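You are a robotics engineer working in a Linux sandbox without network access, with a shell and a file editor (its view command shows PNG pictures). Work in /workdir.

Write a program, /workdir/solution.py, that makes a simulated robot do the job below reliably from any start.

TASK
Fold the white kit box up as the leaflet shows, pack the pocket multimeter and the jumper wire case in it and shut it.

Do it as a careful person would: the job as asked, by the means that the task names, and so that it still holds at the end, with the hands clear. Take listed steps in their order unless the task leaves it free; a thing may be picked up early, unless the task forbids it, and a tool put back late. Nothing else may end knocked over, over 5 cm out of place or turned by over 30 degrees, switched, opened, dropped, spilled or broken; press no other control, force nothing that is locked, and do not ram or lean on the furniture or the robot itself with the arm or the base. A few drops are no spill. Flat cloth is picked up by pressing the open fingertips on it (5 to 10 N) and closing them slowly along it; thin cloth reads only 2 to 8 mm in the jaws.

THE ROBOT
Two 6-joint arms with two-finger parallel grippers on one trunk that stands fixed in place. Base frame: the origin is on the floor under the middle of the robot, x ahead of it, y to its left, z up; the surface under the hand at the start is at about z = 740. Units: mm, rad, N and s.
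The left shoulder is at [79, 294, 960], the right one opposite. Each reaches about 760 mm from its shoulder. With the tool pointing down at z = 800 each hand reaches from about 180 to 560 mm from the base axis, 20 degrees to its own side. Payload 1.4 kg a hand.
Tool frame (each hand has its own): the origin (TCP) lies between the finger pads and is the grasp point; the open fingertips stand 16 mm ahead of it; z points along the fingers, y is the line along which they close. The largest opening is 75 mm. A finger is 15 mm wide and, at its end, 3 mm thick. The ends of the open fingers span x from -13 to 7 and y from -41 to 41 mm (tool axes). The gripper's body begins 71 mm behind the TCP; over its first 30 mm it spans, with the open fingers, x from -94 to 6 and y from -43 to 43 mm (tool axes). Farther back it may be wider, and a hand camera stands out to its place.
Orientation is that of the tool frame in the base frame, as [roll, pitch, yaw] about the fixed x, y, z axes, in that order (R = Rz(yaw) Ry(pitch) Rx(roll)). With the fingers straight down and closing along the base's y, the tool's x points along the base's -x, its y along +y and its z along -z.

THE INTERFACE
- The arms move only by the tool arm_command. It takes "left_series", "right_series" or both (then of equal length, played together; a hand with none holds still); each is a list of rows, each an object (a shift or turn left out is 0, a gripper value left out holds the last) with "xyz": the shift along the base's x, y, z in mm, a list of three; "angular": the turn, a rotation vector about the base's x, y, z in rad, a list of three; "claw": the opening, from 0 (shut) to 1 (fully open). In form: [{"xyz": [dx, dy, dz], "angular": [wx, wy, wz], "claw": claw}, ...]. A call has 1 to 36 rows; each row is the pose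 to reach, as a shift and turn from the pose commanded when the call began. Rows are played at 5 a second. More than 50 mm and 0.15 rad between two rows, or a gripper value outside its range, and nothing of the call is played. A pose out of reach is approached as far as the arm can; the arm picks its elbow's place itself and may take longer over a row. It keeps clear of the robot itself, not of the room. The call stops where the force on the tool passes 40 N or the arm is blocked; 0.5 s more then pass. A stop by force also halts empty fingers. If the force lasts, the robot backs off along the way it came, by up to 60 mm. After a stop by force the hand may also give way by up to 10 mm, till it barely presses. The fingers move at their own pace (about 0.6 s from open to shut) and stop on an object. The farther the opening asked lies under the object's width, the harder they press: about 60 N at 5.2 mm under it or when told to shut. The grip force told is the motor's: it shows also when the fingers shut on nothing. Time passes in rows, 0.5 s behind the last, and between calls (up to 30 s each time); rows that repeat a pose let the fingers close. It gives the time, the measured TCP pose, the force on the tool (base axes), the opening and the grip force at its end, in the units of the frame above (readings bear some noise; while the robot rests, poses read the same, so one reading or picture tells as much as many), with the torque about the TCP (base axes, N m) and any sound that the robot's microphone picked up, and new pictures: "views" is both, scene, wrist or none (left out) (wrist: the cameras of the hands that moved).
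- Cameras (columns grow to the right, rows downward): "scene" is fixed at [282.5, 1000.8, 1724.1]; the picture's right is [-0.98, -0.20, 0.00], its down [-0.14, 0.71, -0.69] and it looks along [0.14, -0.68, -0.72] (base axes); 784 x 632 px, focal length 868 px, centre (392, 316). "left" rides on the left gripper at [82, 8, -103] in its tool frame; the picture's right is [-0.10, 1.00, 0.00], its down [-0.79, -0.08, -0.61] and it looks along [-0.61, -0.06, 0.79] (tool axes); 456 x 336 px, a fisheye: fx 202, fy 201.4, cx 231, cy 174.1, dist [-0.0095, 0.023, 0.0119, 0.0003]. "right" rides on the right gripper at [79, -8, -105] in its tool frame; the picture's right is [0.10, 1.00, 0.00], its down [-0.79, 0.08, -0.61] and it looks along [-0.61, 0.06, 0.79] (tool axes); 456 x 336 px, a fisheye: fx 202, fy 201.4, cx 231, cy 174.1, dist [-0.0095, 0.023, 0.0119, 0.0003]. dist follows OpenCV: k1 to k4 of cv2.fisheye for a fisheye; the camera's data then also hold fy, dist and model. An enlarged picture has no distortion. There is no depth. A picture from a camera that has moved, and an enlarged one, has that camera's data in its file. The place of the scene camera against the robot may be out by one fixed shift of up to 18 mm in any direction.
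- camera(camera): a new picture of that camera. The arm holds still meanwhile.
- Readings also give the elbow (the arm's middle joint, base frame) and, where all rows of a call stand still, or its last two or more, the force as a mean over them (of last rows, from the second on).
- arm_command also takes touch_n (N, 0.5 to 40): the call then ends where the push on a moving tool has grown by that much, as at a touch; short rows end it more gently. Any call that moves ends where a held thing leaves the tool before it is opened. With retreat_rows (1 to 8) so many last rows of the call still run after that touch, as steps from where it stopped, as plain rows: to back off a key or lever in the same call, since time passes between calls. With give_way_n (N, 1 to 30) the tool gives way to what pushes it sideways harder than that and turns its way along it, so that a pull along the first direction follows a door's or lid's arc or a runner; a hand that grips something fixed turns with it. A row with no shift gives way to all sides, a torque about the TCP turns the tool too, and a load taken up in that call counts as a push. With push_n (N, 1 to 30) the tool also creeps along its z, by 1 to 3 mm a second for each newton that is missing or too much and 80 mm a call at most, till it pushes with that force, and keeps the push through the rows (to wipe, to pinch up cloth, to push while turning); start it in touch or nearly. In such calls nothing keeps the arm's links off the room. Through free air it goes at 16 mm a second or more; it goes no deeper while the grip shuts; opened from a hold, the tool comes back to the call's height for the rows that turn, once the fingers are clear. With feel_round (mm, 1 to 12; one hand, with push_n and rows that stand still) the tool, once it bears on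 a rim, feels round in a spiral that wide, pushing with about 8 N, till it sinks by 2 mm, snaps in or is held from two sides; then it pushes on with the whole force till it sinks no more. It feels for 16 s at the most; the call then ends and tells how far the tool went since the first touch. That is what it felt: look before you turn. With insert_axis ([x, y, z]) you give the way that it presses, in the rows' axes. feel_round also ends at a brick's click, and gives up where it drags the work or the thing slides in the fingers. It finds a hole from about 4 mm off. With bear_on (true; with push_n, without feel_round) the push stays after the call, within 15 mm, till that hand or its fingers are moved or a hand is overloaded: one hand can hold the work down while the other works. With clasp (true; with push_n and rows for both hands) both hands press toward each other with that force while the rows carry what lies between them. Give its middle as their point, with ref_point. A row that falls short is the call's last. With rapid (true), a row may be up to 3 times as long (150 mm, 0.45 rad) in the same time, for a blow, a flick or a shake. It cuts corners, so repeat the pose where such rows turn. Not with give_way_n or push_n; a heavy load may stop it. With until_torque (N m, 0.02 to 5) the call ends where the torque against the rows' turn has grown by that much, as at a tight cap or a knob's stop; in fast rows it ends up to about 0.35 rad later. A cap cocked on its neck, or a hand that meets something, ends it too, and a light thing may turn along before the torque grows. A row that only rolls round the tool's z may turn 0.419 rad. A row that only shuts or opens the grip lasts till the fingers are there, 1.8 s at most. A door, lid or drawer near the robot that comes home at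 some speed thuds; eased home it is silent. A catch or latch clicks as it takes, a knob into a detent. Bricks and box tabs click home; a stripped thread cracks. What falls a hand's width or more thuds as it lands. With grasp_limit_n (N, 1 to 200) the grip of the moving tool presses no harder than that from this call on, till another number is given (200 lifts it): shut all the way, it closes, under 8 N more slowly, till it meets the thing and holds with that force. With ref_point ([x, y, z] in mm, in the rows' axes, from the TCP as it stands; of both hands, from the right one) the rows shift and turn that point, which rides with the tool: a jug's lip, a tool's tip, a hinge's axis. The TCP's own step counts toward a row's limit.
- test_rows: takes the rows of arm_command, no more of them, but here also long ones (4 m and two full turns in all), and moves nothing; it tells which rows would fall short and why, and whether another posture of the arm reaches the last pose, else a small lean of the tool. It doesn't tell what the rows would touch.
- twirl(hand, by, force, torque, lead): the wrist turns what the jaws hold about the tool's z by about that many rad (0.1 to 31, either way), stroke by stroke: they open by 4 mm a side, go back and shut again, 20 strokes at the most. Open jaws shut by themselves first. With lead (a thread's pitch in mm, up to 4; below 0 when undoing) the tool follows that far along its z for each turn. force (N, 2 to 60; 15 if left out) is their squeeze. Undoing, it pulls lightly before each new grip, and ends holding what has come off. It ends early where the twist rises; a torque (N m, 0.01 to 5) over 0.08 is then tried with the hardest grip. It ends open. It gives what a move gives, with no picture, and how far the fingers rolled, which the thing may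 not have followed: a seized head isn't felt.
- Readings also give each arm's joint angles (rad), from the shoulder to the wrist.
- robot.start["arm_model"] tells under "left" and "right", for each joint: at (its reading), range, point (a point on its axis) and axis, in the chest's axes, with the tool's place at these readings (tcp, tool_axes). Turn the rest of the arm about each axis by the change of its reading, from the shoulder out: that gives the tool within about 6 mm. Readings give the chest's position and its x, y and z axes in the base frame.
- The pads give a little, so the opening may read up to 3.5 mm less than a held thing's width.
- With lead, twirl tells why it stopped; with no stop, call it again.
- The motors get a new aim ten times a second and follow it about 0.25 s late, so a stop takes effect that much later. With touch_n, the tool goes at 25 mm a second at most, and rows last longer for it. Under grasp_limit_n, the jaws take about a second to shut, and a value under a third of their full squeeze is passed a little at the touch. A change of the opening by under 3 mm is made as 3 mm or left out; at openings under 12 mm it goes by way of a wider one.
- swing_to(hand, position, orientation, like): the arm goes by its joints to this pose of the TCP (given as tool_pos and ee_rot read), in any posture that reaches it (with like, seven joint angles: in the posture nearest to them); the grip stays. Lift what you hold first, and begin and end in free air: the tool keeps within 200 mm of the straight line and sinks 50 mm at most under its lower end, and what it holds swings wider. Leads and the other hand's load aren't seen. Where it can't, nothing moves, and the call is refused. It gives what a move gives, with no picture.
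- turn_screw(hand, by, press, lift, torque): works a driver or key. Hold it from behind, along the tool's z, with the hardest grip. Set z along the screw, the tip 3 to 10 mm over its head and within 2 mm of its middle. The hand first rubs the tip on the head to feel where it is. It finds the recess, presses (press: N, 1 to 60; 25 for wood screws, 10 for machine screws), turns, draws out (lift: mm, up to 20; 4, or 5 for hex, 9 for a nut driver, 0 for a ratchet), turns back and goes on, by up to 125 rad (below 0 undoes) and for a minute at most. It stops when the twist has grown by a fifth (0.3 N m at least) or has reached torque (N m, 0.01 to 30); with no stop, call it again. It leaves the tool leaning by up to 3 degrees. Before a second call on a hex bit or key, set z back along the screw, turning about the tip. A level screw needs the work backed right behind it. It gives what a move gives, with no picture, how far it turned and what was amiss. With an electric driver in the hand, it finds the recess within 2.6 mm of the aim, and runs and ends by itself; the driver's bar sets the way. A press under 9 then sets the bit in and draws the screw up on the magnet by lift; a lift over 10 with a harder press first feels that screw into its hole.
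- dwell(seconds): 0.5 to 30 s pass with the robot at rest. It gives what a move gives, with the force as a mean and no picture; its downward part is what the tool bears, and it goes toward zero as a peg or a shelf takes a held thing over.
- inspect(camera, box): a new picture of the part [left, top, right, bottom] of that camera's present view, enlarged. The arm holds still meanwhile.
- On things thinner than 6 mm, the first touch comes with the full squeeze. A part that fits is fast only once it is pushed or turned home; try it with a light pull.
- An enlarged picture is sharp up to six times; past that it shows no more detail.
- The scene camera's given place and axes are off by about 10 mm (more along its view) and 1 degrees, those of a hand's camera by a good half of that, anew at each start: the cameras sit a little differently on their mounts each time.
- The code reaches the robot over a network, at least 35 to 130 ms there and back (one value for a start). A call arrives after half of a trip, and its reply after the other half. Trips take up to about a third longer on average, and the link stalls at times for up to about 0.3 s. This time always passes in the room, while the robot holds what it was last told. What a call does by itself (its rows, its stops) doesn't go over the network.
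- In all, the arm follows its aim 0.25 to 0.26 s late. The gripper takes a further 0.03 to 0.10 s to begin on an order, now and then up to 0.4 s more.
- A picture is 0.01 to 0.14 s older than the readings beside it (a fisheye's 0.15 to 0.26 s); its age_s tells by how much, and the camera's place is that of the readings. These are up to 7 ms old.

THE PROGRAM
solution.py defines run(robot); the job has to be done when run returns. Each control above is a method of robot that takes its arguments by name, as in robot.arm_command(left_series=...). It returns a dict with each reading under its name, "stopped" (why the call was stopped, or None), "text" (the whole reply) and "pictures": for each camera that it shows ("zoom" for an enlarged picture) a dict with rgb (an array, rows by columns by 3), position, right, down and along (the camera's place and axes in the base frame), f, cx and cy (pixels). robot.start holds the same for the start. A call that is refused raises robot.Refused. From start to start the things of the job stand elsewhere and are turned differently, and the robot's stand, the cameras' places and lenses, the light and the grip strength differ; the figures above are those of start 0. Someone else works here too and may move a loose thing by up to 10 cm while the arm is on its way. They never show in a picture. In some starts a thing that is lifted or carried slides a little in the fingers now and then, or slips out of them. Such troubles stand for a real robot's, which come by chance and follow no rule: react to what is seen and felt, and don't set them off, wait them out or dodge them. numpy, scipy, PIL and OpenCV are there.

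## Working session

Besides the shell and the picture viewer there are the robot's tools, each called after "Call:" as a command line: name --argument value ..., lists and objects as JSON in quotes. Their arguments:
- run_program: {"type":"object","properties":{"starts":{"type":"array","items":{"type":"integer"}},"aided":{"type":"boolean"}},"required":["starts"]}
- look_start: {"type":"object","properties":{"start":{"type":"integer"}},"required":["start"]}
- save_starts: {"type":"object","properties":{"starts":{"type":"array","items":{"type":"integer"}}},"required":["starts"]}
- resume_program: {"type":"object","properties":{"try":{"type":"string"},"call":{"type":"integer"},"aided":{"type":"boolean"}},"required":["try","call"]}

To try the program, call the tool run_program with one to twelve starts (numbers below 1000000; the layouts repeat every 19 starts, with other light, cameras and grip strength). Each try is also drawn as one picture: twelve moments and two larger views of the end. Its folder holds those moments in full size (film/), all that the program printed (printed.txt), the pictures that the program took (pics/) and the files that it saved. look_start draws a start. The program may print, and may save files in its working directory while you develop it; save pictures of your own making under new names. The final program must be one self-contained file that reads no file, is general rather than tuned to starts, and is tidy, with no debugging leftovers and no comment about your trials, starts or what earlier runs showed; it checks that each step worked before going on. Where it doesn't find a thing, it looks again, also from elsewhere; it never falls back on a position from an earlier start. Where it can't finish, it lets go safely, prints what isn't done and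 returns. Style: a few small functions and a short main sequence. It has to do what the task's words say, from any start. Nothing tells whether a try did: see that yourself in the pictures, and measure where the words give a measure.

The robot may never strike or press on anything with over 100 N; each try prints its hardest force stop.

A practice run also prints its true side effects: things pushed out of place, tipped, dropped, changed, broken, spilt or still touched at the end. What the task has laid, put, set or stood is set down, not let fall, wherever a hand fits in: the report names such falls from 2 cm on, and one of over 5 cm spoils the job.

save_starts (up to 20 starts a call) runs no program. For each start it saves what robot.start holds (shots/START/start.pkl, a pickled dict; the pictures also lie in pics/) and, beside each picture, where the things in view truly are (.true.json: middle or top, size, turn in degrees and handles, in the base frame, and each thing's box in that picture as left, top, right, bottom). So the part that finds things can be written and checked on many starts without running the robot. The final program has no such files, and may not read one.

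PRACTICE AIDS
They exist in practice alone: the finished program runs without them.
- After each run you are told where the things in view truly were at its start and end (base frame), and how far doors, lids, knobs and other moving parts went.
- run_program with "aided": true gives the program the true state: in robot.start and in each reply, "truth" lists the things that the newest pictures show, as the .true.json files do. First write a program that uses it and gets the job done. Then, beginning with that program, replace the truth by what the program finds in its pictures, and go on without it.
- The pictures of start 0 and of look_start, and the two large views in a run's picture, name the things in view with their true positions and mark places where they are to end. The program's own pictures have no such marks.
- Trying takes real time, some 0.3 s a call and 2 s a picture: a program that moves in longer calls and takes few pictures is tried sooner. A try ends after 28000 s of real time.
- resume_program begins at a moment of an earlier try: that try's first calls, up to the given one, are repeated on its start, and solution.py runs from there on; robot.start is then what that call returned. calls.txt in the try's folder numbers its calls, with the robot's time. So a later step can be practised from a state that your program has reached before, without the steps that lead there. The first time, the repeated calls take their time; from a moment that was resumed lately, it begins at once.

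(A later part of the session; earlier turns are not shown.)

```bash
cd /workdir; cat src/c_vision.py
```

```text
# ---------------------------------------------------------------- seeing

class Picture:
    """What a hand's fisheye camera shows. Its frame is where the camera is taken to be."""

    def __init__(self, rig, hand):
        rig.wait(0.5)
        data = rig.robot.camera(camera=hand)['pictures'][hand]
        self.hand, self.readings = hand, {h: (arm.reading, arm.width) for h, arm in rig.arms.items()}
        self.rgb = cv2.GaussianBlur(data['rgb'].astype('f4'), (0, 0), 0.6)
        _, self.table_level, blue = np.median(np.vstack([self.rgb[greenness(*self.rgb.T).T > 0.9], (62, 90, 83)]), 0)
        self.rgb[..., 2] *= 0.92 * self.table_level / blue
        self.focal, self.centre = np.array([data['f'], data['fy']]), np.array([data['cx'], data['cy']]) - 0.5
        self.distortion = np.r_[data['dist'][::-1], 1]
        axes = Rotation.from_matrix(np.array([data['right'], data['down'], data['along']]).T).as_matrix()
        self.frame = pose(axes, data['position'])
        self.mount = inverse(rig.arms[hand].reading) @ self.frame
        self.errors = None  # of its arm in this posture, once they are known

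    def place(self, rig, errors=None):
        """Work out where the camera was, and what of the arms stood in its view."""
        balls, errors = [], self.errors if errors is None else errors
        for hand, (reading, width) in self.readings.items():
            T = true_pose(hand, reading, errors if hand == self.hand and errors is not None else rig.belief.errors(hand))
            balls.append(arm_balls(hand, joints_for(hand, T), width))
            if hand == self.hand:
                self.frame = T @ rig.arms[hand].mount
                balls[-1] = balls[-1][:GRIPPER_BALLS - 4]
        self.eye, self.balls = self.frame[:3, 3], np.vstack(balls) + (0, 0, 0, 3)
        return self

    def pixels(self, points, frame=None):
        local = apply(inverse(self.frame if frame is None else frame), points)
        radius = np.hypot(local[..., :1], local[..., 1:2]) + 1e-9
        angle = np.minimum(np.arctan2(radius, local[..., 2:]), 1.5)
        return self.centre + self.focal * local[..., :2] / radius * angle * np.polyval(self.distortion, angle ** 2)

    def within(self, pixels):
        return (np.abs(pixels - (228, 168)) < (226, 166)).all(-1) & (np.linalg.norm(pixels - self.centre, axis=-1) < 222)

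    def shows(self, points):
        far, centres = np.linalg.norm(points - self.eye, axis=-1, keepdims=True), self.balls[:, :3] - self.eye
        depth = (points - self.eye) / far @ centres.T
        hidden = ((centres ** 2).sum(1) - depth ** 2 < self.balls[:, 3] ** 2) & (depth > 0) & (depth < far)
        return self.within(self.pixels(points)) & ~hidden.any(-1)

    def colours(self, pixels):
        """Red, green and blue at these pixels."""
        return np.moveaxis(cv2.remap(self.rgb, pixels.astype('f4'), None, cv2.INTER_LINEAR), -1, 0) * self.within(pixels)

    def whiteness(self, red, green, blue):
        return (1 - greenness(red, green, blue)) * (red > 0.6 * self.table_level)


def greenness(red, green, blue):
    """1 on the table, 0 on anything grey, white or blue."""
    return np.clip(((green - red) / (green + red + 1) - 0.03) / 0.08, 0, 1) * (blue < 1.15 * green)


FINGER_MARKS = np.array([(4.5, -39.4, 13.9), (6.5, -61.0, -63.0), (4.5, 39.4, 13.9), (2.8, 62.5, -69.6)])  # left hand


def mounting(pictures):
    """How a camera sits on its hand, from where the open fingers' tips and outer corners show.

    The fingers are what stays dark in all the pictures."""
    first = pictures[0]
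    light = np.max([p.rgb[..., 1] + 3 * np.maximum(p.rgb[..., 1] - p.rgb[..., 0], 0) for p in pictures], 0)
    light = cv2.resize(light, None, fx=4, fy=4)
    finger, around = np.percentile(light[560:1200, 320:1520], (15, 75))
    parts = cv2.connectedComponents(np.uint8(light < 0.6 * finger + 0.4 * around))[1]
    dark = (np.argwhere(parts[:1160] == parts[-1, 920])[:, ::-1] - 1.5) / 4
    marks = FINGER_MARKS if first.hand == 'left' else FINGER_MARKS[[2, 3, 0, 1]] * (1, -1, 1)
    seen = []
    for side, way in ((-1, (0, -1)), (-1, (-1, 0)), (1, (0, -1)), (1, (1, 0))):
        half = dark[side * (dark[:, 0] - first.centre[0]) > 0]
        seen.append(half[half @ way > (half @ way).max() - 1.5].mean(0))

    def mount(x):
        return first.mount @ pose(rotation(0.008 * x[:3]), 7 * x[3:])

    fit = least_squares(lambda x: np.r_[(first.pixels(marks, mount(x)) - seen).ravel() / 0.4, x], np.zeros(6))
    debug(' mount', first.hand, fit.cost, fit.x)
    return mount(fit.x) if fit.cost < 25 else None


def drawn_blank():
    """The flat blank at two cells a mm: each cell holds the number of its panel, from 1, or 0."""
    sheet = np.zeros((1100, 700), np.uint8)
    for number, panel in enumerate(PANELS.values(), 1):
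        cv2.fillPoly(sheet, [np.int32((panel.outline + SHEET_CORNER) * 32)], number, shift=4)
    return sheet


def blank_edges(spacing=5):
    """Points along the panels' outlines, on both faces: the panel's number, the point, the way along and the way out."""
    edges = []
    for number, panel in enumerate(PANELS.values()):
        sense = np.sign(cv2.contourArea(np.float32(panel.outline), True))
        for a, b in zip(np.array(panel.outline), np.roll(panel.outline, -1, 0)):
            length, along = np.linalg.norm(b - a), np.r_[unit(b - a), 0]
            for distance in np.arange((length / 2 - 2) % spacing + 2, length - 2, spacing):
                edges += [(number, np.r_[a, z] + distance * along, along, sense * cross(along, Z)) for z in (0, CARD)]
    return map(np.array, zip(*edges))


SHEET_CORNER = np.array([175, 210])
SHEET = drawn_blank()
EDGE_PANELS, EDGE_POINTS, EDGE_WAYS, EDGE_NORMALS = blank_edges()


def covered(box, eye, points):
    """Whether the box lies on the lines of sight from the eye through these points."""
    hit = np.zeros(points.shape[:-1], bool)
    for number, frame in enumerate(box.frames.values(), 1):
        start, ways = apply(inverse(frame), eye), (points - eye) @ frame[:3, :3]
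        for height in (0, CARD / 2, CARD):
            far = (height - start[2]) / (ways[..., 2] + 1e-9)
            cells = 2 * (start[:2] + far[..., None] * ways[..., :2] + SHEET_CORNER) + 0.5
            cells = np.clip(cells, 0, (699, 1099)).astype(int)
            hit |= (SHEET[cells[..., 1], cells[..., 0]] == number) & (far > 0)
    return hit


def edge_points(box, edges=slice(None), beside=0):
    frames = np.array(list(box.frames.values()))[EDGE_PANELS[edges]]
    return np.einsum('nij,nj->ni', frames[:, :3, :3], (EDGE_POINTS + beside)[edges]) + frames[:, :3, 3]


def bare(rig, eye, points, but=None):
    """Whether the lines of sight through these points go on to the table, past the things on it."""
    if rig.table is None:
        return np.ones(points.shape[:-1], bool)
    ground = eye + (points - eye) * (eye[2] - TABLE) / np.maximum(eye[2] - points[..., 2:], 1)
    hidden = [block.grown(6).covers(eye, ground) for name, block in rig.things.items() if name != but]
    return (on_top(rig.table, ground) > 6) & ~np.any(hidden, 0)


def outline(rig, box, picture):
    """The edge points where the box stands out against the table, with their pixels and the outward normals there."""
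    points, eye = edge_points(box), picture.eye
    faces = (EDGE_POINTS - CARD / 2) * Z
    ways, *sides = (edge_points(box, beside=v) - points for v in (EDGE_WAYS, EDGE_NORMALS, faces))
    outward = np.cross(points - eye, ways)
    square = np.linalg.norm(outward, axis=1) > 0.3 * np.linalg.norm(points - eye, axis=1)
    signs = [np.sign((side * outward).sum(1)) for side in sides]
    outward *= (signs[0] / np.linalg.norm(outward, axis=1))[:, None]
    edges = np.flatnonzero(square & (signs[0] == signs[1]))
    around = points[edges] + np.array([0.7, 2.5, 4])[:, None, None] * outward[edges]
    edges = edges[~covered(box, eye, around).any(0) & picture.shows(around[1]) & bare(rig, eye, around[1])]
    pixels = picture.pixels(points[edges])
    normals = (picture.pixels((points + ways)[edges]) - pixels) @ [[0, -1], [1, 0]]
    normals *= np.sign(((picture.pixels((points + outward)[edges]) - pixels) * normals).sum(1, keepdims=True))
    return edges, pixels, normals / np.linalg.norm(normals, axis=1, keepdims=True)


def card_edges(picture, pixels, normals, reach):
    """How far out along each normal the card gives way to the table, in pixels, and whether it does within reach.

    The card's cut edge is dark, so the change is looked for in hue rather than in brightness."""
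    places = np.arange(-reach.max() - 9, reach.max() + 4, 0.5)
    red, green, blue = picture.colours(pixels[:, None] + places[:, None] * normals[:, None])
    white, table = np.float32(picture.whiteness(red, green, blue)), np.float32(greenness(red, green, blue))
    hue = green - red * np.median(np.r_[green[white > 0.9] / red[white > 0.9], 1])
    white, table = cv2.blur(white, (16, 1)), cv2.blur(table, (4, 1))
    likely = (np.roll(white, 8, 1) > 0.3) & (np.roll(table, 3, 1) < 0.5) & (np.roll(table, -4, 1) > 0.7)
    likely &= np.abs(places) <= reach[:, None]
    rise = np.roll(hue, -2, 1) - np.roll(hue, 2, 1)
    rows, best = np.arange(len(rise)), np.argmax(rise * likely / (1 + (places / reach[:, None]) ** 2), 1)
    before, peak, after = (np.roll(rise, -k, 1)[rows, best] for k in (-1, 0, 1))
    fine = np.clip((before - after) / np.minimum(before - 2 * peak + after, -1e-6) / 4, -0.5, 0.5)
    return places[best] + fine, likely[rows, best] & (peak > 4)


def fit_outline(rig, picture, least=0.5):
    """Correct the belief by the box's outline in a picture. Returns whether at least this share of it was found."""
    belief, hand = rig.belief, picture.hand
    prior = np.r_[belief.mean, np.zeros(6)]
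    spread = block_diag(belief.spread, np.diag(JOINT_SLACK ** 2))
    nudges = np.diag(np.sqrt(np.diag(spread)) / 1000)

    def scene(x):
        errors = x[ARM_PART[hand]] + np.r_[x[-6:], np.zeros(5)]
        return believed_box(x), true_pose(hand, picture.readings[hand][0], errors) @ rig.arms[hand].mount, errors

    x = prior
    for doubt in (3, 3, 2, 1, 0.5, 0.2, 0, 0):
        box, _, errors = scene(x)
        edges, pixels, normals = outline(rig, box, picture.place(rig, errors))
        if len(edges) < 20:
            return False
        slopes = np.array([((picture.pixels(edge_points(box, edges), frame) - pixels) * normals).sum(1) / nudge.sum()
                           for nudge in nudges for box, frame, _ in [scene(x + nudge)]]).T
        reach = np.clip(doubt * np.sqrt((slopes @ spread * slopes).sum(1)), 2.5, 36)
        offsets, found = card_edges(picture, pixels, normals, reach)
        change = np.zeros(len(x))
        for scale in (2, 1, 0.5, 0.25, 0.2):
            weighted = slopes.T * found / (1 + ((offsets - slopes @ change) / (scale * reach)) ** 2)
            certainty = np.linalg.inv(spread) + weighted @ slopes
            change = np.linalg.solve(certainty, weighted @ offsets + np.linalg.solve(spread, prior - x))
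        x = x + change
    fitting = found & (np.abs(offsets - slopes @ change) < 1)
    surprise = np.sqrt((x - prior) @ np.linalg.solve(spread, x - prior))
    debug_fit(picture, pixels, fitting, surprise, offsets - slopes @ change)
    if fitting.mean() < least or surprise > 8:
        return False
    belief.update(x[:-6], np.linalg.inv(certainty)[:-6, :-6])
    picture.errors = scene(x)[2]
    return True


CELL = 3
TABLE_CELLS = np.dstack([*np.mgrid[60:800:CELL, -560:720:CELL], np.full((247, 427), TABLE)])


def table_view(picture):
    """The colours at the table's cells; black where the picture does not show them."""
    shown = cv2.resize(np.uint8(picture.shows(TABLE_CELLS[::4, ::4])), TABLE_CELLS.shape[1::-1]) > 0
    return picture.colours(picture.pixels(TABLE_CELLS)) * shown


def search(pictures, evidence, covers, guess, yaws, size, rim=4):
    """Where on the table a thing's outline matches the evidence best, as x, y and yaw, and how well, up to 1.

    The evidence is 1 for the thing and -1 for the table; covers(frame, eye, points) tells what the thing hides."""
    reach = np.arange(-(size // CELL), size // CELL + 1) * CELL
    points = np.dstack([*np.meshgrid(reach + guess[0], reach + guess[1], indexing='ij'), np.full(2 * reach.shape, TABLE)])
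    ring, best = np.ones((2 * rim + 1,) * 2, np.uint8), (-1, None)
    evidence = [cv2.medianBlur(signs, 5) for signs in evidence]
    for yaw in yaws:
        masks = [np.float32(covers(on_table(*guess[:2], yaw), picture.eye, points)) for picture in pictures]
        match = 1
        for border in (cv2.erode, cv2.dilate):
            patterns = [mask - border(mask, ring) for mask in masks]
            score, seen = (sum(cv2.filter2D(kind(a), -1, kind(b), borderType=cv2.BORDER_CONSTANT)
                               for a, b in zip(evidence, patterns)) for kind in (np.positive, np.abs))
            match = match * np.maximum(score / (seen + np.abs(patterns).sum((1, 2)).max() / 2), 0)
        cell = np.unravel_index(match.argmax(), match.shape)
        best = max(best, (match[cell] ** 0.5, (*TABLE_CELLS[cell][:2], yaw)))
    return best[1], best[0]


def table_outline(pictures):
    """The corners of as much of the table top as has been seen."""
    green = np.uint8(sum(greenness(*table_view(picture)) > 0.9 for picture in pictures) > 0)
    parts, sizes = cv2.connectedComponentsWithStats(cv2.morphologyEx(green, cv2.MORPH_OPEN, np.ones((4, 4))))[1:3]
    return cv2.convexHull(np.float32(TABLE_CELLS[(parts > 0) & (sizes[parts, cv2.CC_STAT_AREA] > 400), :2]))[:, 0]


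def on_top(corners, points):
    """How far the points lie within the table's edges."""
    sides = np.roll(corners, -1, 0) - corners
    inward = sides[:, ::-1] * (-1, 1) / np.linalg.norm(sides, axis=1, keepdims=True)
    return (points[..., :2] @ inward.T - (corners * inward).sum(1)).min(-1)


def white_things(rig, picture, but=None):
    """1 at the table's cells that something white hides, -1 at those that show."""
    colours = table_view(picture.place(rig))
    return np.float32(picture.whiteness(*colours) - greenness(*colours)) * bare(rig, picture.eye, TABLE_CELLS, but)


def find_box(rig, picture, turns):
    """Search a picture for the box, as far as it is believed to be folded, and fit its outline."""
    evidence, angles, before = [white_things(rig, picture)], rig.box.angles, (rig.belief.mean, rig.belief.spread)
    place = rig.belief.mean[PLACE_PART]
    for yaws, rim in ((turns, 7), (np.arange(-3, 4, 2), 4)):
        place, match = search([picture], evidence, lambda frame, eye, points: covered(Box(frame, angles), eye, points),
                              place, place[2] + yaws, 340, rim)
    debug(' box', np.array(place), str(round(match, 2)))
    rig.belief.reset(PLACE_PART, place, (12, 12, 4))
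    if match > 0.15 and fit_outline(rig, picture):
        return True
    rig.belief.update(*before)
    return False


def gauge(rig, picture, name):
    """The angle at which a panel hides just what it does of the table. Where several do, the expected one."""
    evidence, expected = white_things(rig, picture), rig.box.angles[name]
    near = (evidence != 0) & (np.linalg.norm(TABLE_CELLS - rig.box.crease(name)[:3, 3], axis=-1) < 260)
    return max([expected, *range(-18, 121, 6)], key=lambda angle: evidence[near] @ covered(
        rig.box.folded({name: angle}), picture.eye, TABLE_CELLS[near]) - 20 * (angle != expected) - abs(angle - expected) / 5)


def leaflet_at(frame, thickness=150):
    return Block('leaflet', frame @ turn(Y, 27), (0, -210, 0), (thickness, 210, 297))


def find_leaflet(rig, pictures):
    evidence = [white_things(rig, p) * ~covered(rig.box, p.eye, TABLE_CELLS) for p in pictures]
    place = 620, 150, 0
    for turns in (range(-40, 41, 5), range(-6, 7, 2), range(-2, 3)):
        place, match = search(pictures, evidence, lambda frame, eye, points: leaflet_at(frame, 3).covers(eye, points),
                              place, place[2] + np.array(turns), 300)
    debug(' leaflet', np.array(place), round(match, 2))
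    if match > 0.3:
        rig.things['leaflet'] = leaflet_at(on_table(*place))
    return match > 0.3


ITEM_SIZES = {'jumper wire case': (50, 115, 18), 'pocket multimeter': (54, 108, 16)}


def item_at(name, frame):
    width, length, height = ITEM_SIZES[name]
    return Block(name, frame, (-width / 2, -length / 2, 0), (width / 2, length / 2, height))


def find_item(rig, name, pictures):
    """Search the table for an item by its outline. The case has a thin blue rim, which blurs into the table's green."""
    evidence, is_case = [], name == 'jumper wire case'
    for picture in pictures:
        red, green, blue = table_view(picture.place(rig))
        bluish = cv2.blur(np.float32((blue > 1.15 * green) & (blue > 1.35 * red)), (35 if is_case else 21,) * 2) > 0.01
        shown = (green > 0) & bare(rig, picture.eye, TABLE_CELLS, name) & ~covered(rig.box, picture.eye, TABLE_CELLS)
        evidence.append(np.float32(1 - 2 * greenness(red, green, blue)) * shown * (bluish == is_case))

    def covers(frame, eye, points):
        return item_at(name, frame).grown(-2 * is_case).covers(eye, points)

    last = rig.things[name].frame if name in rig.things else on_table(450, -200, 0)
    place = *last[:2, 3], heading(last)
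    for turns in (range(-90, 90, 10), range(-8, 9, 2), range(-2, 3)):
        place, match = search(pictures, evidence, covers, place, place[2] + np.array(turns), 110, rim=3)
    debug(' item', name, np.array(place), str(round(match, 2)))
    if match > 0.44:
        rig.things[name] = item_at(name, on_table(*place))
    return match > 0.44


FACE_CELL = 1.5


def plan_view(picture, frame, size):
    """The pattern that a picture shows in a frame's plane, so far to each side of its origin."""
    x, y = (np.arange(-(half // FACE_CELL), half // FACE_CELL + 1) * FACE_CELL for half in size)
    points = apply(frame, np.dstack(np.meshgrid(x, y, 0, indexing='ij')))
    shades = np.log(np.dstack(picture.colours(picture.pixels(points))) + 20).astype('f4')
    shades += 3 * (shades - shades.mean(-1, keepdims=True))
    return shades - cv2.GaussianBlur(shades, (0, 0), 5)


def face_of(item, picture):
    return plan_view(picture, item.frame @ shift(0, 0, item.high[2]), np.subtract(item.high[:2], 2))


def recognise(item, face, picture, frames, reach):
    """The item in the one of the frames, shifted by up to reach, in which its top looks most like the face; or None."""
    best, found = 0.62, None
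    for frame in frames:
        view = plan_view(picture, frame @ shift(0, 0, item.high[2]), np.add(item.high[:2], reach - 2))
        scores = cv2.matchTemplate(view, face, cv2.TM_CCOEFF_NORMED)
        if scores.max() > best:
            offset = (np.unravel_index(scores.argmax(), scores.shape) - np.array(scores.shape) // 2) * FACE_CELL
            best, found = scores.max(), item._replace(frame=frame @ shift(*offset, 0))
    debug(' recognise', item.name, round(100 * best), found and describe(found.frame))
    return found


def spot(rig, name, picture):
    """Find an item in a picture: in the box by its face, or on the table by its outline."""
    frames = [rig.box.frame @ shift(0, 0, CARD) @ turn(Z, yaw) for yaw in range(0, 360, 4)]
    found = name in rig.faces and recognise(rig.things[name], rig.faces[name], picture.place(rig), frames, 90)
    if found:
        rig.things[name] = found
    return bool(found) or find_item(rig, name, [picture])


def gone(rig, name, picture):
    """Whether a picture shows the table where an item should be."""
    item = rig.things[name]
    points = apply(item.frame, np.mgrid[-0.7:0.7:5j, -0.85:0.85:9j, 1:2].reshape(3, -1).T * item.high)
    return (greenness(*picture.colours(picture.pixels(points)[None])) * picture.shows(points)).mean() > 0.3


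SURVEY_VIEWS = (  # the hand, its place and its pointing
    ('left', (330, 330, 960), (0, 0, 0)), ('left', (370, 100, 970), (180, 20, 180)), ('left', (330, -20, 950), (0, 0, 0)),
    ('left', (330, 120, 900), (0, 0, -90)), ('left', (330, 200, 880), (0, 0, 70)),
    ('right', (330, 50, 880), (0, 0, -30)), ('right', (330, 0, 900), (0, 0, 90)), ('right', (330, -50, 950), (0, 0, 0)),
    ('right', (420, -220, 980), (180, 25, 180)), ('right', (330, -300, 960), (0, 0, 0)))


def survey(rig):
    """Learn how the cameras and the arms stand, and where the blank, the table, the leaflet and the items are."""
    for offset in ((0, 0, 0), (-30, 45, 20), (-30, -45, 20)):
        pictures, rig.table = [], None
        rig.belief.reset(PLACE_PART, (380, 100, 0), 100)
        for hand, place, way in SURVEY_VIEWS:
            rig.park(other(hand))
            rig.travel(hand, Step(pose(pointing(*way), np.add(place, offset)), WIDEST))
            pictures.append(Picture(rig, hand))
        for hand, arm in rig.arms.items():
            arm.mount = mounting([picture for picture in pictures if picture.hand == hand])
        if any(arm.mount is None for arm in rig.arms.values()):
            continue
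        if not any(find_box(rig, picture, np.arange(-48, 49, 6)) for picture in pictures):
            continue
        for picture in pictures:
            fit_outline(rig, picture)
        rig.table = table_outline([picture.place(rig) for picture in pictures[:3] + pictures[-3:]])
        if find_leaflet(rig, pictures[:3]):
            break
    else:
        raise Failed('the box or the leaflet is not to be seen')
    for name in [name for name in ITEM_SIZES if not find_item(rig, name, pictures[-3:])]:
        seek(rig, name)


def vantage(rig, hand, target, distance):
    """Bring a hand's camera to where it sees the target past the fingers, and take a picture."""
    options = []
    for azimuth, tilt, share in itertools.product((90, 125, 160, 55), (0, 15, 30), (1, 0.8)):
        axes = pointing(heading(rig.box.frame) + SIDE[hand] * azimuth, tilt, 180)
        sight = np.array([80, 0, -104]) + distance * share * np.array([-0.21, 0, 0.98])
        options.append((abs(azimuth - 90) / 10 + tilt / 5 + 20 * (1 - share), Step(pose(axes, target - axes @ sight), WIDEST)))
    room = rig.alone if rig.idle(other(hand)) else rig.clearance
    rig.travel(hand, best_of('look', options, lambda step: room(hand, [step], working=False)))
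    return Picture(rig, hand)


def overview(rig, names=()):
    """Look at the box from above, find it anew and read the angles of the named creases. Returns the picture."""
    middle = 0.7 * np.mean([np.mean(PANELS[name].outline, 0)[1] for name in names] or [60])
    for hand in (rig.worker, other(rig.worker)):
        try:
            picture = vantage(rig, hand, apply(rig.box.frame, (0, middle, 0)), 330)
        except NoRoom:
            continue
        rig.belief.loosen()
        if fit_outline(rig, picture, 0.75) or find_box(rig, picture, np.arange(-30, 31, 6)):
            rig.belief.expect({name: gauge(rig, picture, name) for name in names}, 5)
            if fit_outline(rig, picture):
                return picture
        rig.park(hand)
    raise Failed('the box is not to be seen')


def look(rig, hand):
    """Correct the belief, and this hand's aim, by a picture from where the hand stands."""
    picture = Picture(rig, hand)
    rig.belief.loosen()
    if not fit_outline(rig, picture, 0.35):
        raise Failed('the box is not where it was')
    rig.arms[hand].errors = picture.errors
    debug_look(rig, picture)
    for name in ITEM_SIZES:
        if gone(rig, name, picture):
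            rig.astray.add(name)
            raise Failed(f'the {name} is not where it was')


def seek(rig, name):
    """Look for an item where it was last, and then in the box and over the rest of the table."""
    known = [rig.things[name].frame[:3, 3], rig.box.frame[:3, 3]] if name in rig.things else []
    for target in known + [(x, y, TABLE) for x, y in ((420, -250), (540, -200), (300, -300), (400, -100), (480, -350))]:
        with contextlib.suppress(NoRoom):
            if spot(rig, name, vantage(rig, 'right', target, 300)):
                return rig.astray.discard(name)
    raise Failed(f'the {name} is not to be seen')
```

```bash
cd /workdir; cat src/e_packing.py; diff dev/src_089/d_folding.py src/d_folding.py | head -150; ls runs | tail -30
```

```text
# ---------------------------------------------------------------- packing and shutting

SLOTS = {'pocket multimeter': (42, 4, CARD), 'jumper wire case': (-42, 4, CARD)}
ITEM_SOLE = np.array([(x, y, 0) for x in (-28, 0, 28) for y in np.linspace(-58, 58, 7)])


def gap(blocks, points):
    return min([block.gaps(np.pad(points, ((0, 0), (0, 1)))).min() for block in blocks], default=np.inf)


def taking(frame, flip, tilt, along, cant=0):
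    """The step in which the open jaws stand astride a thing's width, tilted along its length and canted across it."""
    axes = (frame @ turn(X, tilt) @ turn(Y, cant) @ turn(Z, 90 * flip) @ turn(Y, 180))[:3, :3]
    return Step(pose(axes, apply(frame, (0, along, 4 + abs(tilt) / 8 + abs(cant) / 2)) - axes @ TIP), WIDEST)


def low_way(rig, name, take, put):
    """Steps that carry an item no higher than it must go to clear what lies on its way."""
    blocks = rig.box.blocks() + [block for block in rig.things.values() if block.name != name]
    sole = apply(inverse(take.pose) @ rig.things[name].frame, ITEM_SOLE * (1.3, 1.1, 1))
    way = [chain('right', q)[0] for q in np.linspace(joints_for('right', take.pose), joints_for('right', put.pose), 16)]
    way = [shift(0, 0, take.pose[2, 3] - T[2, 3]) @ T for T in way]
    rises = [next((rise for rise in (18, 40) if gap(blocks, apply(T, sole) + rise * Z) > 11), 70) for T in way]
    return [Step(T, 0).lifted(max(rises[max(k - 1, 0):k + 2])) for k, T in enumerate(way)]


def bear(rig, name, steps, pace):
    """Lead the held item through the steps, but stop as soon as it is lost."""
    arm = rig.arms['right']
    for _ in range(3):
        steps = rig.play('right', steps, pace=pace)
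        if arm.width < ITEM_SIZES[name][0] - 8:
            rig.things[name] = item_at(name, on_table(*arm.pose[:2, 3], heading(rig.things[name].frame)))
            raise Failed(f'the {name} slipped out')
        if not steps:
            return
    raise Failed(f'the {name} is held up')


def slid(rig, item, face):
    """How a held item has moved in the jaws since they showed this face. Both are given in the tool's frame."""
    picture = Picture(rig, 'right')
    picture.frame = rig.arms['right'].mount
    frames = [item.frame @ shift(0, 0, rise) @ turn(X, pitch) for rise in range(-16, 9, 2) for pitch in range(-30, 31, 3)]
    found = recognise(item, face, picture, frames, 30) or item
    debug(' slid', (inverse(item.frame) @ found.frame)[:3, 3], np.degrees(rotvec((inverse(item.frame) @ found.frame)[:3, :3])))
    return found.frame @ inverse(item.frame)


def pick_up(rig, name, take):
    """Grip an item. Returns it in the tool's frame, with the face that it shows to the camera there."""
    arm, item = rig.arms['right'], rig.things[name]
    rig.move('right', [take.back(70), take.back(30)], pace=20, squeeze=FIRM)
    rig.settle('right', 1.5)
    rig.move('right', [take], pace=8)
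    if abs(rig.grip('right', 0, 30) - ITEM_SIZES[name][0]) > 5:
        raise Failed(f'the jaws missed the {name}')
    peek(rig, 'taken', 'right')
    arm.trim *= 0
    picture, held = Picture(rig, 'right'), item._replace(frame=inverse(take.pose) @ item.frame)
    picture.frame = arm.mount
    return held, face_of(held, picture)


def set_down(rig, name, put):
    loose = put._replace(width=ITEM_SIZES[name][0] + 10)
    bear(rig, name, [put.lifted(12)], 15)
    rig.settle('right', 1.5)
    bear(rig, name, [put.lifted(-2)._replace(force=-2 * Z)], 4)
    peek(rig, 'down', 'right')
    rig.grip('right', loose.width)
    rig.move('right', [loose.back(70)], pace=20)


def transfer(rig, name, goals):
    """Pick an item up and set it down at one of the goals, which are pairs of cost and frame."""
    def taking_room(way):
        take = taking(rig.things[name].frame, *way)
        return rig.alone('right', [take, take.back(70)], but=[name])

    def putting_room(put):
        return rig.alone('right', [put.lifted(70), put._replace(width=ITEM_SIZES[name][0] + 10)], but=[name])

    ways = [(abs(tilt) / 4 + along / 4 + abs(cant), (flip, tilt, along * -np.sign(tilt), cant))
            for flip in (1, -1) for tilt in (0, 15, -15, 30, -30, 45, -45, 55, -55) for along in (0, 25, 38)[:3 if tilt else 1]
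            for cant in (0, 6, -6, 12, -12)]
    rooms = {way: taking_room(way) for _, way in ways}
    options = [(cost + extra, (goal, way)) for cost, way in ways if rooms[way] > -2 for extra, goal in goals]
    goal, way = best_of('carry the ' + name, options, lambda c: min(rooms[c[1]], putting_room(taking(c[0], *c[1][:3]))))
    rig.worker = 'right'
    rig.park('left')
    rig.travel('right', taking(rig.things[name].frame, *way).back(70))
    rig.astray.add(name)
    picture = Picture(rig, 'right')
    if not spot(rig, name, picture) or taking_room(way) < -2:
        raise Failed(f'the {name} is not where it was')
    rig.faces[name] = face_of(rig.things[name], picture)
    take, put = taking(rig.things[name].frame, *way), taking(goal, *way[:3])._replace(width=0)
    held, face = pick_up(rig, name, take)
    bear(rig, name, low_way(rig, name, take, put), 25)
    peek(rig, 'carried', 'right')
    level = put._replace(pose=put.pose @ inverse(slid(rig, held, face)))
    set_down(rig, name, level if putting_room(level) > 0 else put.moved(level.pose[:3, 3] - put.pose[:3, 3]))
    rig.things[name] = item_at(name, goal)
    seek(rig, name)


def set_aside(rig, name, boxes):
    """Put an item where the right hand reaches it well, clear of the box in each of these places."""
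    blocks = sum((box.blocks() for box in boxes), [block for block in rig.things.values() if block.name != name])
    spots = sorted(itertools.product(range(280, 541, 20), range(-400, -179, 20), range(0, 180, 45)),
                   key=lambda spot: np.hypot(spot[0] - 380, spot[1] + 260))
    free = (spot for spot in spots for sole in [apply(on_table(*spot), ITEM_SOLE)]
            if on_top(rig.table, sole).min() > 12 and gap(blocks, sole + 2 * Z) > 32)
    transfer(rig, name, [(k / 4, on_table(x, y, yaw + turned))
                         for k, (x, y, yaw) in enumerate(itertools.islice(free, 12)) for turned in (0, 180)])


def pack(rig, name):
    try:
        transfer(rig, name, [(0, rig.box.frame @ shift(*SLOTS[name]) @ turn(Z, yaw)) for yaw in (0, 180)])
    except NoRoom:
        set_aside(rig, name, [rig.box])


def pushing(box, axes, wall, lid, radius):
    """The step in which a finger's back bears on the lid from behind."""
    frame = box.folded({'back wall': wall, 'lid': lid}).frames['lid']
    if wall + lid >= 90:
        return touching(axes, apply(frame, (0, 128.7 + radius, 0)), frame[:3, 2])
    corner = apply(frame, (0, 283, 0))
    return touching(axes, corner - (153 - radius) * Z + 3 * box.frame[:3, 1], -box.frame[:3, 1])


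def horn_at(box, tilt, roll, x, depth=8):
    """The step in which the shut fingers lie over the front wall's inner edge, as a ramp for the flap."""
    axes = pointing(heading(box.frame) - 90, tilt, roll)
    under = np.array([-1.5, -np.sign(axes[2, 1]) * (3.2 + depth * 0.22), 16 - depth])
    return Step(pose(axes, apply(box.frame, (x, -73.9, 51.5)) - axes @ under), 0)


def shut_lid(rig, name):
    """The left hand swings the lid over and presses it down, while the right one guides its flap in."""
    def horning(choice):
        horn, outward = horn_at(rig.box, *choice), -6 * rig.box.frame[:3, 1]
        return [horn.moved(30 * Z - outward), horn.moved(-outward)], [horn._replace(force=-2 * Z), horn.back(40)]

    def closing(choice):
        box, (roll, lean) = rig.box, choice
        wall, lid = box.angles['back wall'], box.angles[name]

        def at(wall, lid):
            share = np.clip((wall + lid - 100) / 50, 0, 1)
            return pushing(box, pointing(heading(box.frame) + 90, lean * share, roll), wall, lid, 125 - 20 * share)

        first = at(wall, lid).moved(22 * box.frame[:3, 1])
        up = [at(angle, lid) for angle in np.linspace(wall, 90, 5)]
        return [first.lifted(50), first], up + [at(90, angle) for angle in np.linspace(lid, 68, 8)], [at(90, 78), at(90, 90)]

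    def room(choice):
        horn, (coming, over, down) = horning(choice[0])[1], closing(choice[1])
        return min(rig.clearance('left', (coming + over)[::2] + down, moving=['back wall'], mate=rig.arms['right'].bulk(horn)),
                   rig.alone('right', horn))

    options = [(tilt - 30 + abs(x) / 8 + (lean - 25) / 3, ((tilt, flip, x), (roll, lean))) for tilt, flip, x, roll, lean
               in itertools.product((30, 35), (90, -90), (0, -25, 25), (90, -90), (25, 35))]
    choice = best_of('shut the lid', options, room)
    coming, (horn, withdrawn) = approach(rig, 'right', horning, choice[0])
    rig.move('right', coming, pace=8, squeeze=FIRM)
    rig.settle('right')
    rig.move('right', [horn], pace=3)
    peek(rig, 'horn', 'right')
    coming, over, (almost, shut) = approach(rig, 'left', closing, choice[1])
    ahead = -rig.box.frame[:3, 1]
    rig.belief.expect({'back wall': 50, name: 30}, 12)
    rig.move('left', coming, pace=15, squeeze=FIRM)
    rig.move('left', over, pace=12)
    peek(rig, 'over', 'left')
    for force in (2, 5, 8, 12):
        rig.move('left', [almost._replace(force=force * (ahead / 4 - Z))], pace=8, rest=2)
    peek(rig, 'pressed', 'left')
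    rig.move('left', [shut._replace(force=8 * (ahead / 3 - Z))], pace=8)
    rig.move('right', [withdrawn], pace=5)
    peek(rig, 'out', 'left')
    rig.park('right')
    rig.move('left', [shut._replace(force=12 * (ahead / 3 - Z))], pace=8)
    rig.wait(6)
    rig.move('left', [shut], pace=10)
    rig.move('left', [shut.lifted(12)], pace=4)
    rig.move('left', [shut.lifted(90)], pace=10)
    rig.belief.expect({'back wall': 88, name: 93}, 3)
104a105
> LOW_EDGE = 15  # an edge that lies lower over the table is nipped up before it is taken
107c108,121
< def nip(rig, name, gap=6, force=22):
---
> def free_edge(box, name):
>     """How far from a panel's crease its free edge lies, and at what angle. The wall's top ends with the inner wall."""
>     if name != 'wall top':
>         return EDGES[name].depth, box.angles[name]
>     x, y, _ = apply(inverse(box.crease(name)) @ box.frames['inner wall'], (0, -179, CARD / 2))
>     return np.hypot(x, y), np.degrees(np.arctan2(y, x))
> 
> 
> def edge_height(box, name):
>     depth, angle = free_edge(box, name)
>     return apply(box.crease(name), depth * ray(angle))[2] - TABLE
> 
> 
> def nip(rig, name, gap=6, force=24):
110c124
<     The first lift is slow, as only the very fingertip has hold. The second one gets lower under the edge."""
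---
>     The first lift is short, as only the very fingertip has hold. Each further one gets lower under the edge."""
115,118c129,133
<     def pressing(grasp, lean, opening, share=0):
<         """The outer finger bears this share of the force."""
<         step = grasp.step(rig.box.crease(name), pin, level + lean, opening, 1, -force * Z)
<         return step._replace(at=step.at * (1, 1 - 2 * share, 1))
---
>     def pressing(grasp, lean, opening, inward=0):
>         """While the hand is level, the outer finger bears some of the force."""
>         crease = rig.box.crease(name)
>         step = grasp.step(crease, pin, level + lean, opening, 1, -force * Z - inward * crease[:3, 0])
>         return step._replace(at=step.at * (1, 1 if lean > 0 else 0.4, 1))
121,125c136,137
<         down = pressing(grasp, -1, width, 0.3)
<         return [down.lifted(50), down.lifted(8), down.lifted(-5), down], [pressing(grasp, rock, depth + 5)]
< 
<     def shutting(*leans, share=0):
<         return [pressing(grasp, lean, width - gap - max(lean - 10, 0) / 4, share)._replace(width=0) for lean in leans]
---
>         down = pressing(grasp, -1, width)
>         return [down.lifted(50), down.lifted(8), down], [pressing(grasp, rock - 3, depth + 5)]
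127,128c139,152
<     def lift(pace):
<         rig.move(hand, [down._replace(width=min(arm.width + 3, width))], pace=12)
---
>     def shutting(*leans):
>         """The hand also pushes the edge inward, as hard as the arm's softness that way allows."""
>         choices = [[pressing(grasp, lean, width - gap, inward) for inward in (7, 5, 3, 1.5, 0)] for lean in leans]
>         best = [min(steps, key=arm.softness) for steps in choices]
>         return [step._replace(width=0, force=step.force / arm.softness(step)) for step in best]
> 
>     def lift(lean):
>         """Returns whether the jaws kept hold of the edge."""
>         nonlocal force
>         (_, near, down), _ = steps(grasp)
>         rig.move(hand, [near], pace=20, rest=1, squeeze=FIRM)
>         rig.settle(hand)
>         rig.move(hand, [down.lifted(-5)], pace=4)
>         stopped = rig.play(hand, [down], pace=14)
131c155
<             rig.play(hand, shutting(-1, share=0.3), pace=14, rest=2, squeeze=10)
---
>             stopped = stopped or rig.play(hand, shutting(-1), pace=14, rest=2, squeeze=16)
135,138c159,164
<         for leans, rest in (((2, 10), 0), ((18, rock), 8)):
<             if arm.width > depth - 12:
<                 rig.play(hand, shutting(*leans), pace, rest)
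<         held = arm.width > depth - 12
---
>         for leans, rest in (((2, 8), 0), ((14,), 0), ((lean,), 8)):
>             held = arm.width > depth - 12 and not stopped
>             if held:
>                 stopped = rig.play(hand, shutting(*leans), 4, rest)
>         held = held and bool(stopped or arm.width > depth - 12)
>         force *= 0.88 if stopped else 1
140c166,168
<         rig.play(hand, [arm.step._replace(width=min(arm.width + 12, WIDEST))], rest=1)
---
>         rig.play(hand, [arm.step._replace(width=min(max(arm.width, depth) + 12, WIDEST))], rest=1)
>         rig.move(hand, [arm.step.lifted(4)], pace=20)
>         arm.trim *= 0
148c176
<     hand, arm = grasp.hand, rig.arms[grasp.hand]
---
>     hand, arm, lifts = grasp.hand, rig.arms[grasp.hand], 0
153,159c181,187
<     (above, near, landing, down), _ = approach(rig, hand, steps, grasp)
<     rig.move(hand, [above, near], pace=20, rest=1, squeeze=FIRM)
<     rig.settle(hand)
<     rig.move(hand, [landing], pace=4)
<     angle = 22 if lift(4) and lift(8) else 8
<     rig.move(hand, [arm.step.lifted(0), arm.step.lifted(45)], pace=20)
<     rig.belief.expect({name: angle / 4, 'inner wall': angle * 0.7} if name == 'wall top' else {name: angle})
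---
>     approach(rig, hand, steps, grasp)
>     for _ in range(5):
>         if lifts < 3:
>             lifts += lift(rock if lifts else 0.73 * rock)
>     rig.move(hand, [arm.step.lifted(45)], pace=20)
>     angle = 24 if lifts > 1 else 10
>     rig.belief.expect({name: angle / 4, 'inner wall': angle * 0.75} if name == 'wall top' else {name: angle})
162c190
< def pinching(grasp, crease, depth, now, lean=84):
---
> def pinching(grasp, box, name, lean=84):
163a192
>     crease, (depth, now) = box.crease(name), free_edge(box, name)
170c199
<         closing.append(step._replace(width=0, force=(2 * inward - 2 * Z) * (width > 11)))
---
>         closing.append(step._replace(width=0, force=2 * inward - 2 * Z if width > 11 else 2.5 * inward))
174,176c203,205
< def grip_card(rig, hand):
<     if not 1 < rig.grip(hand, 0) < 9:
<         raise Failed('the jaws missed the card')
---
> def grip_card(rig, hand, most=9):
>     if not 1 < rig.grip(hand, 0) < most:
>         raise Failed('the card does not lie flat in the jaws')
184c213,216
< def pinch(rig, hand, opened, closing):
---
> def pinch(rig, hand, name, opened, closing):
>     if edge_height(rig.box, name) < 11:
>         raise Failed(f'the {name} lies too low to be taken')
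>     rig.belief.expect(rolled(5, 40) if name == 'wall top' else {name: 40}, 12)
192c224
<     grip_card(rig, hand)
---
>     grip_card(rig, hand, 6.5)
203a236,237
>     if edge_height(rig.box, name) < LOW_EDGE:
>         nip(rig, name)
211c245
<             total = moment / radius * ray(angle + 90) * (angle > 120) - push * ray(90 - 0.3 * force)
---
>             total = moment / radius * ray(angle + 90) * (angle > 120) - push * Y - 2.4 * X * (125 < angle < 160)
214c248
<         opened, closing, bitten = pinching(grasp, crease, depth, rig.box.angles[name])
---
>         opened, closing, bitten = pinching(grasp, rig.box, name)
225,226c259
<     rig.belief.expect({name: 45})
<     pinch(rig, hand, opened, closing)
---
>     pinch(rig, hand, name, opened, closing)
240c273,275
<     depth, alongs, (hand,), *_ = EDGES[name]
090_start0
090_start11
090_start12
090_start13
090_start15
091_start10
091_start11
091_start13
091_start14
091_start17
091_start18
091_start3
091_start4
091_start5
091_start7
091_start8
091_start9
092_start0
093_start19
093_start20
093_start21
093_start22
093_start23
093_start25
093_start28
093_start31
093_start33
093_start34
093_start35
093_start36
```

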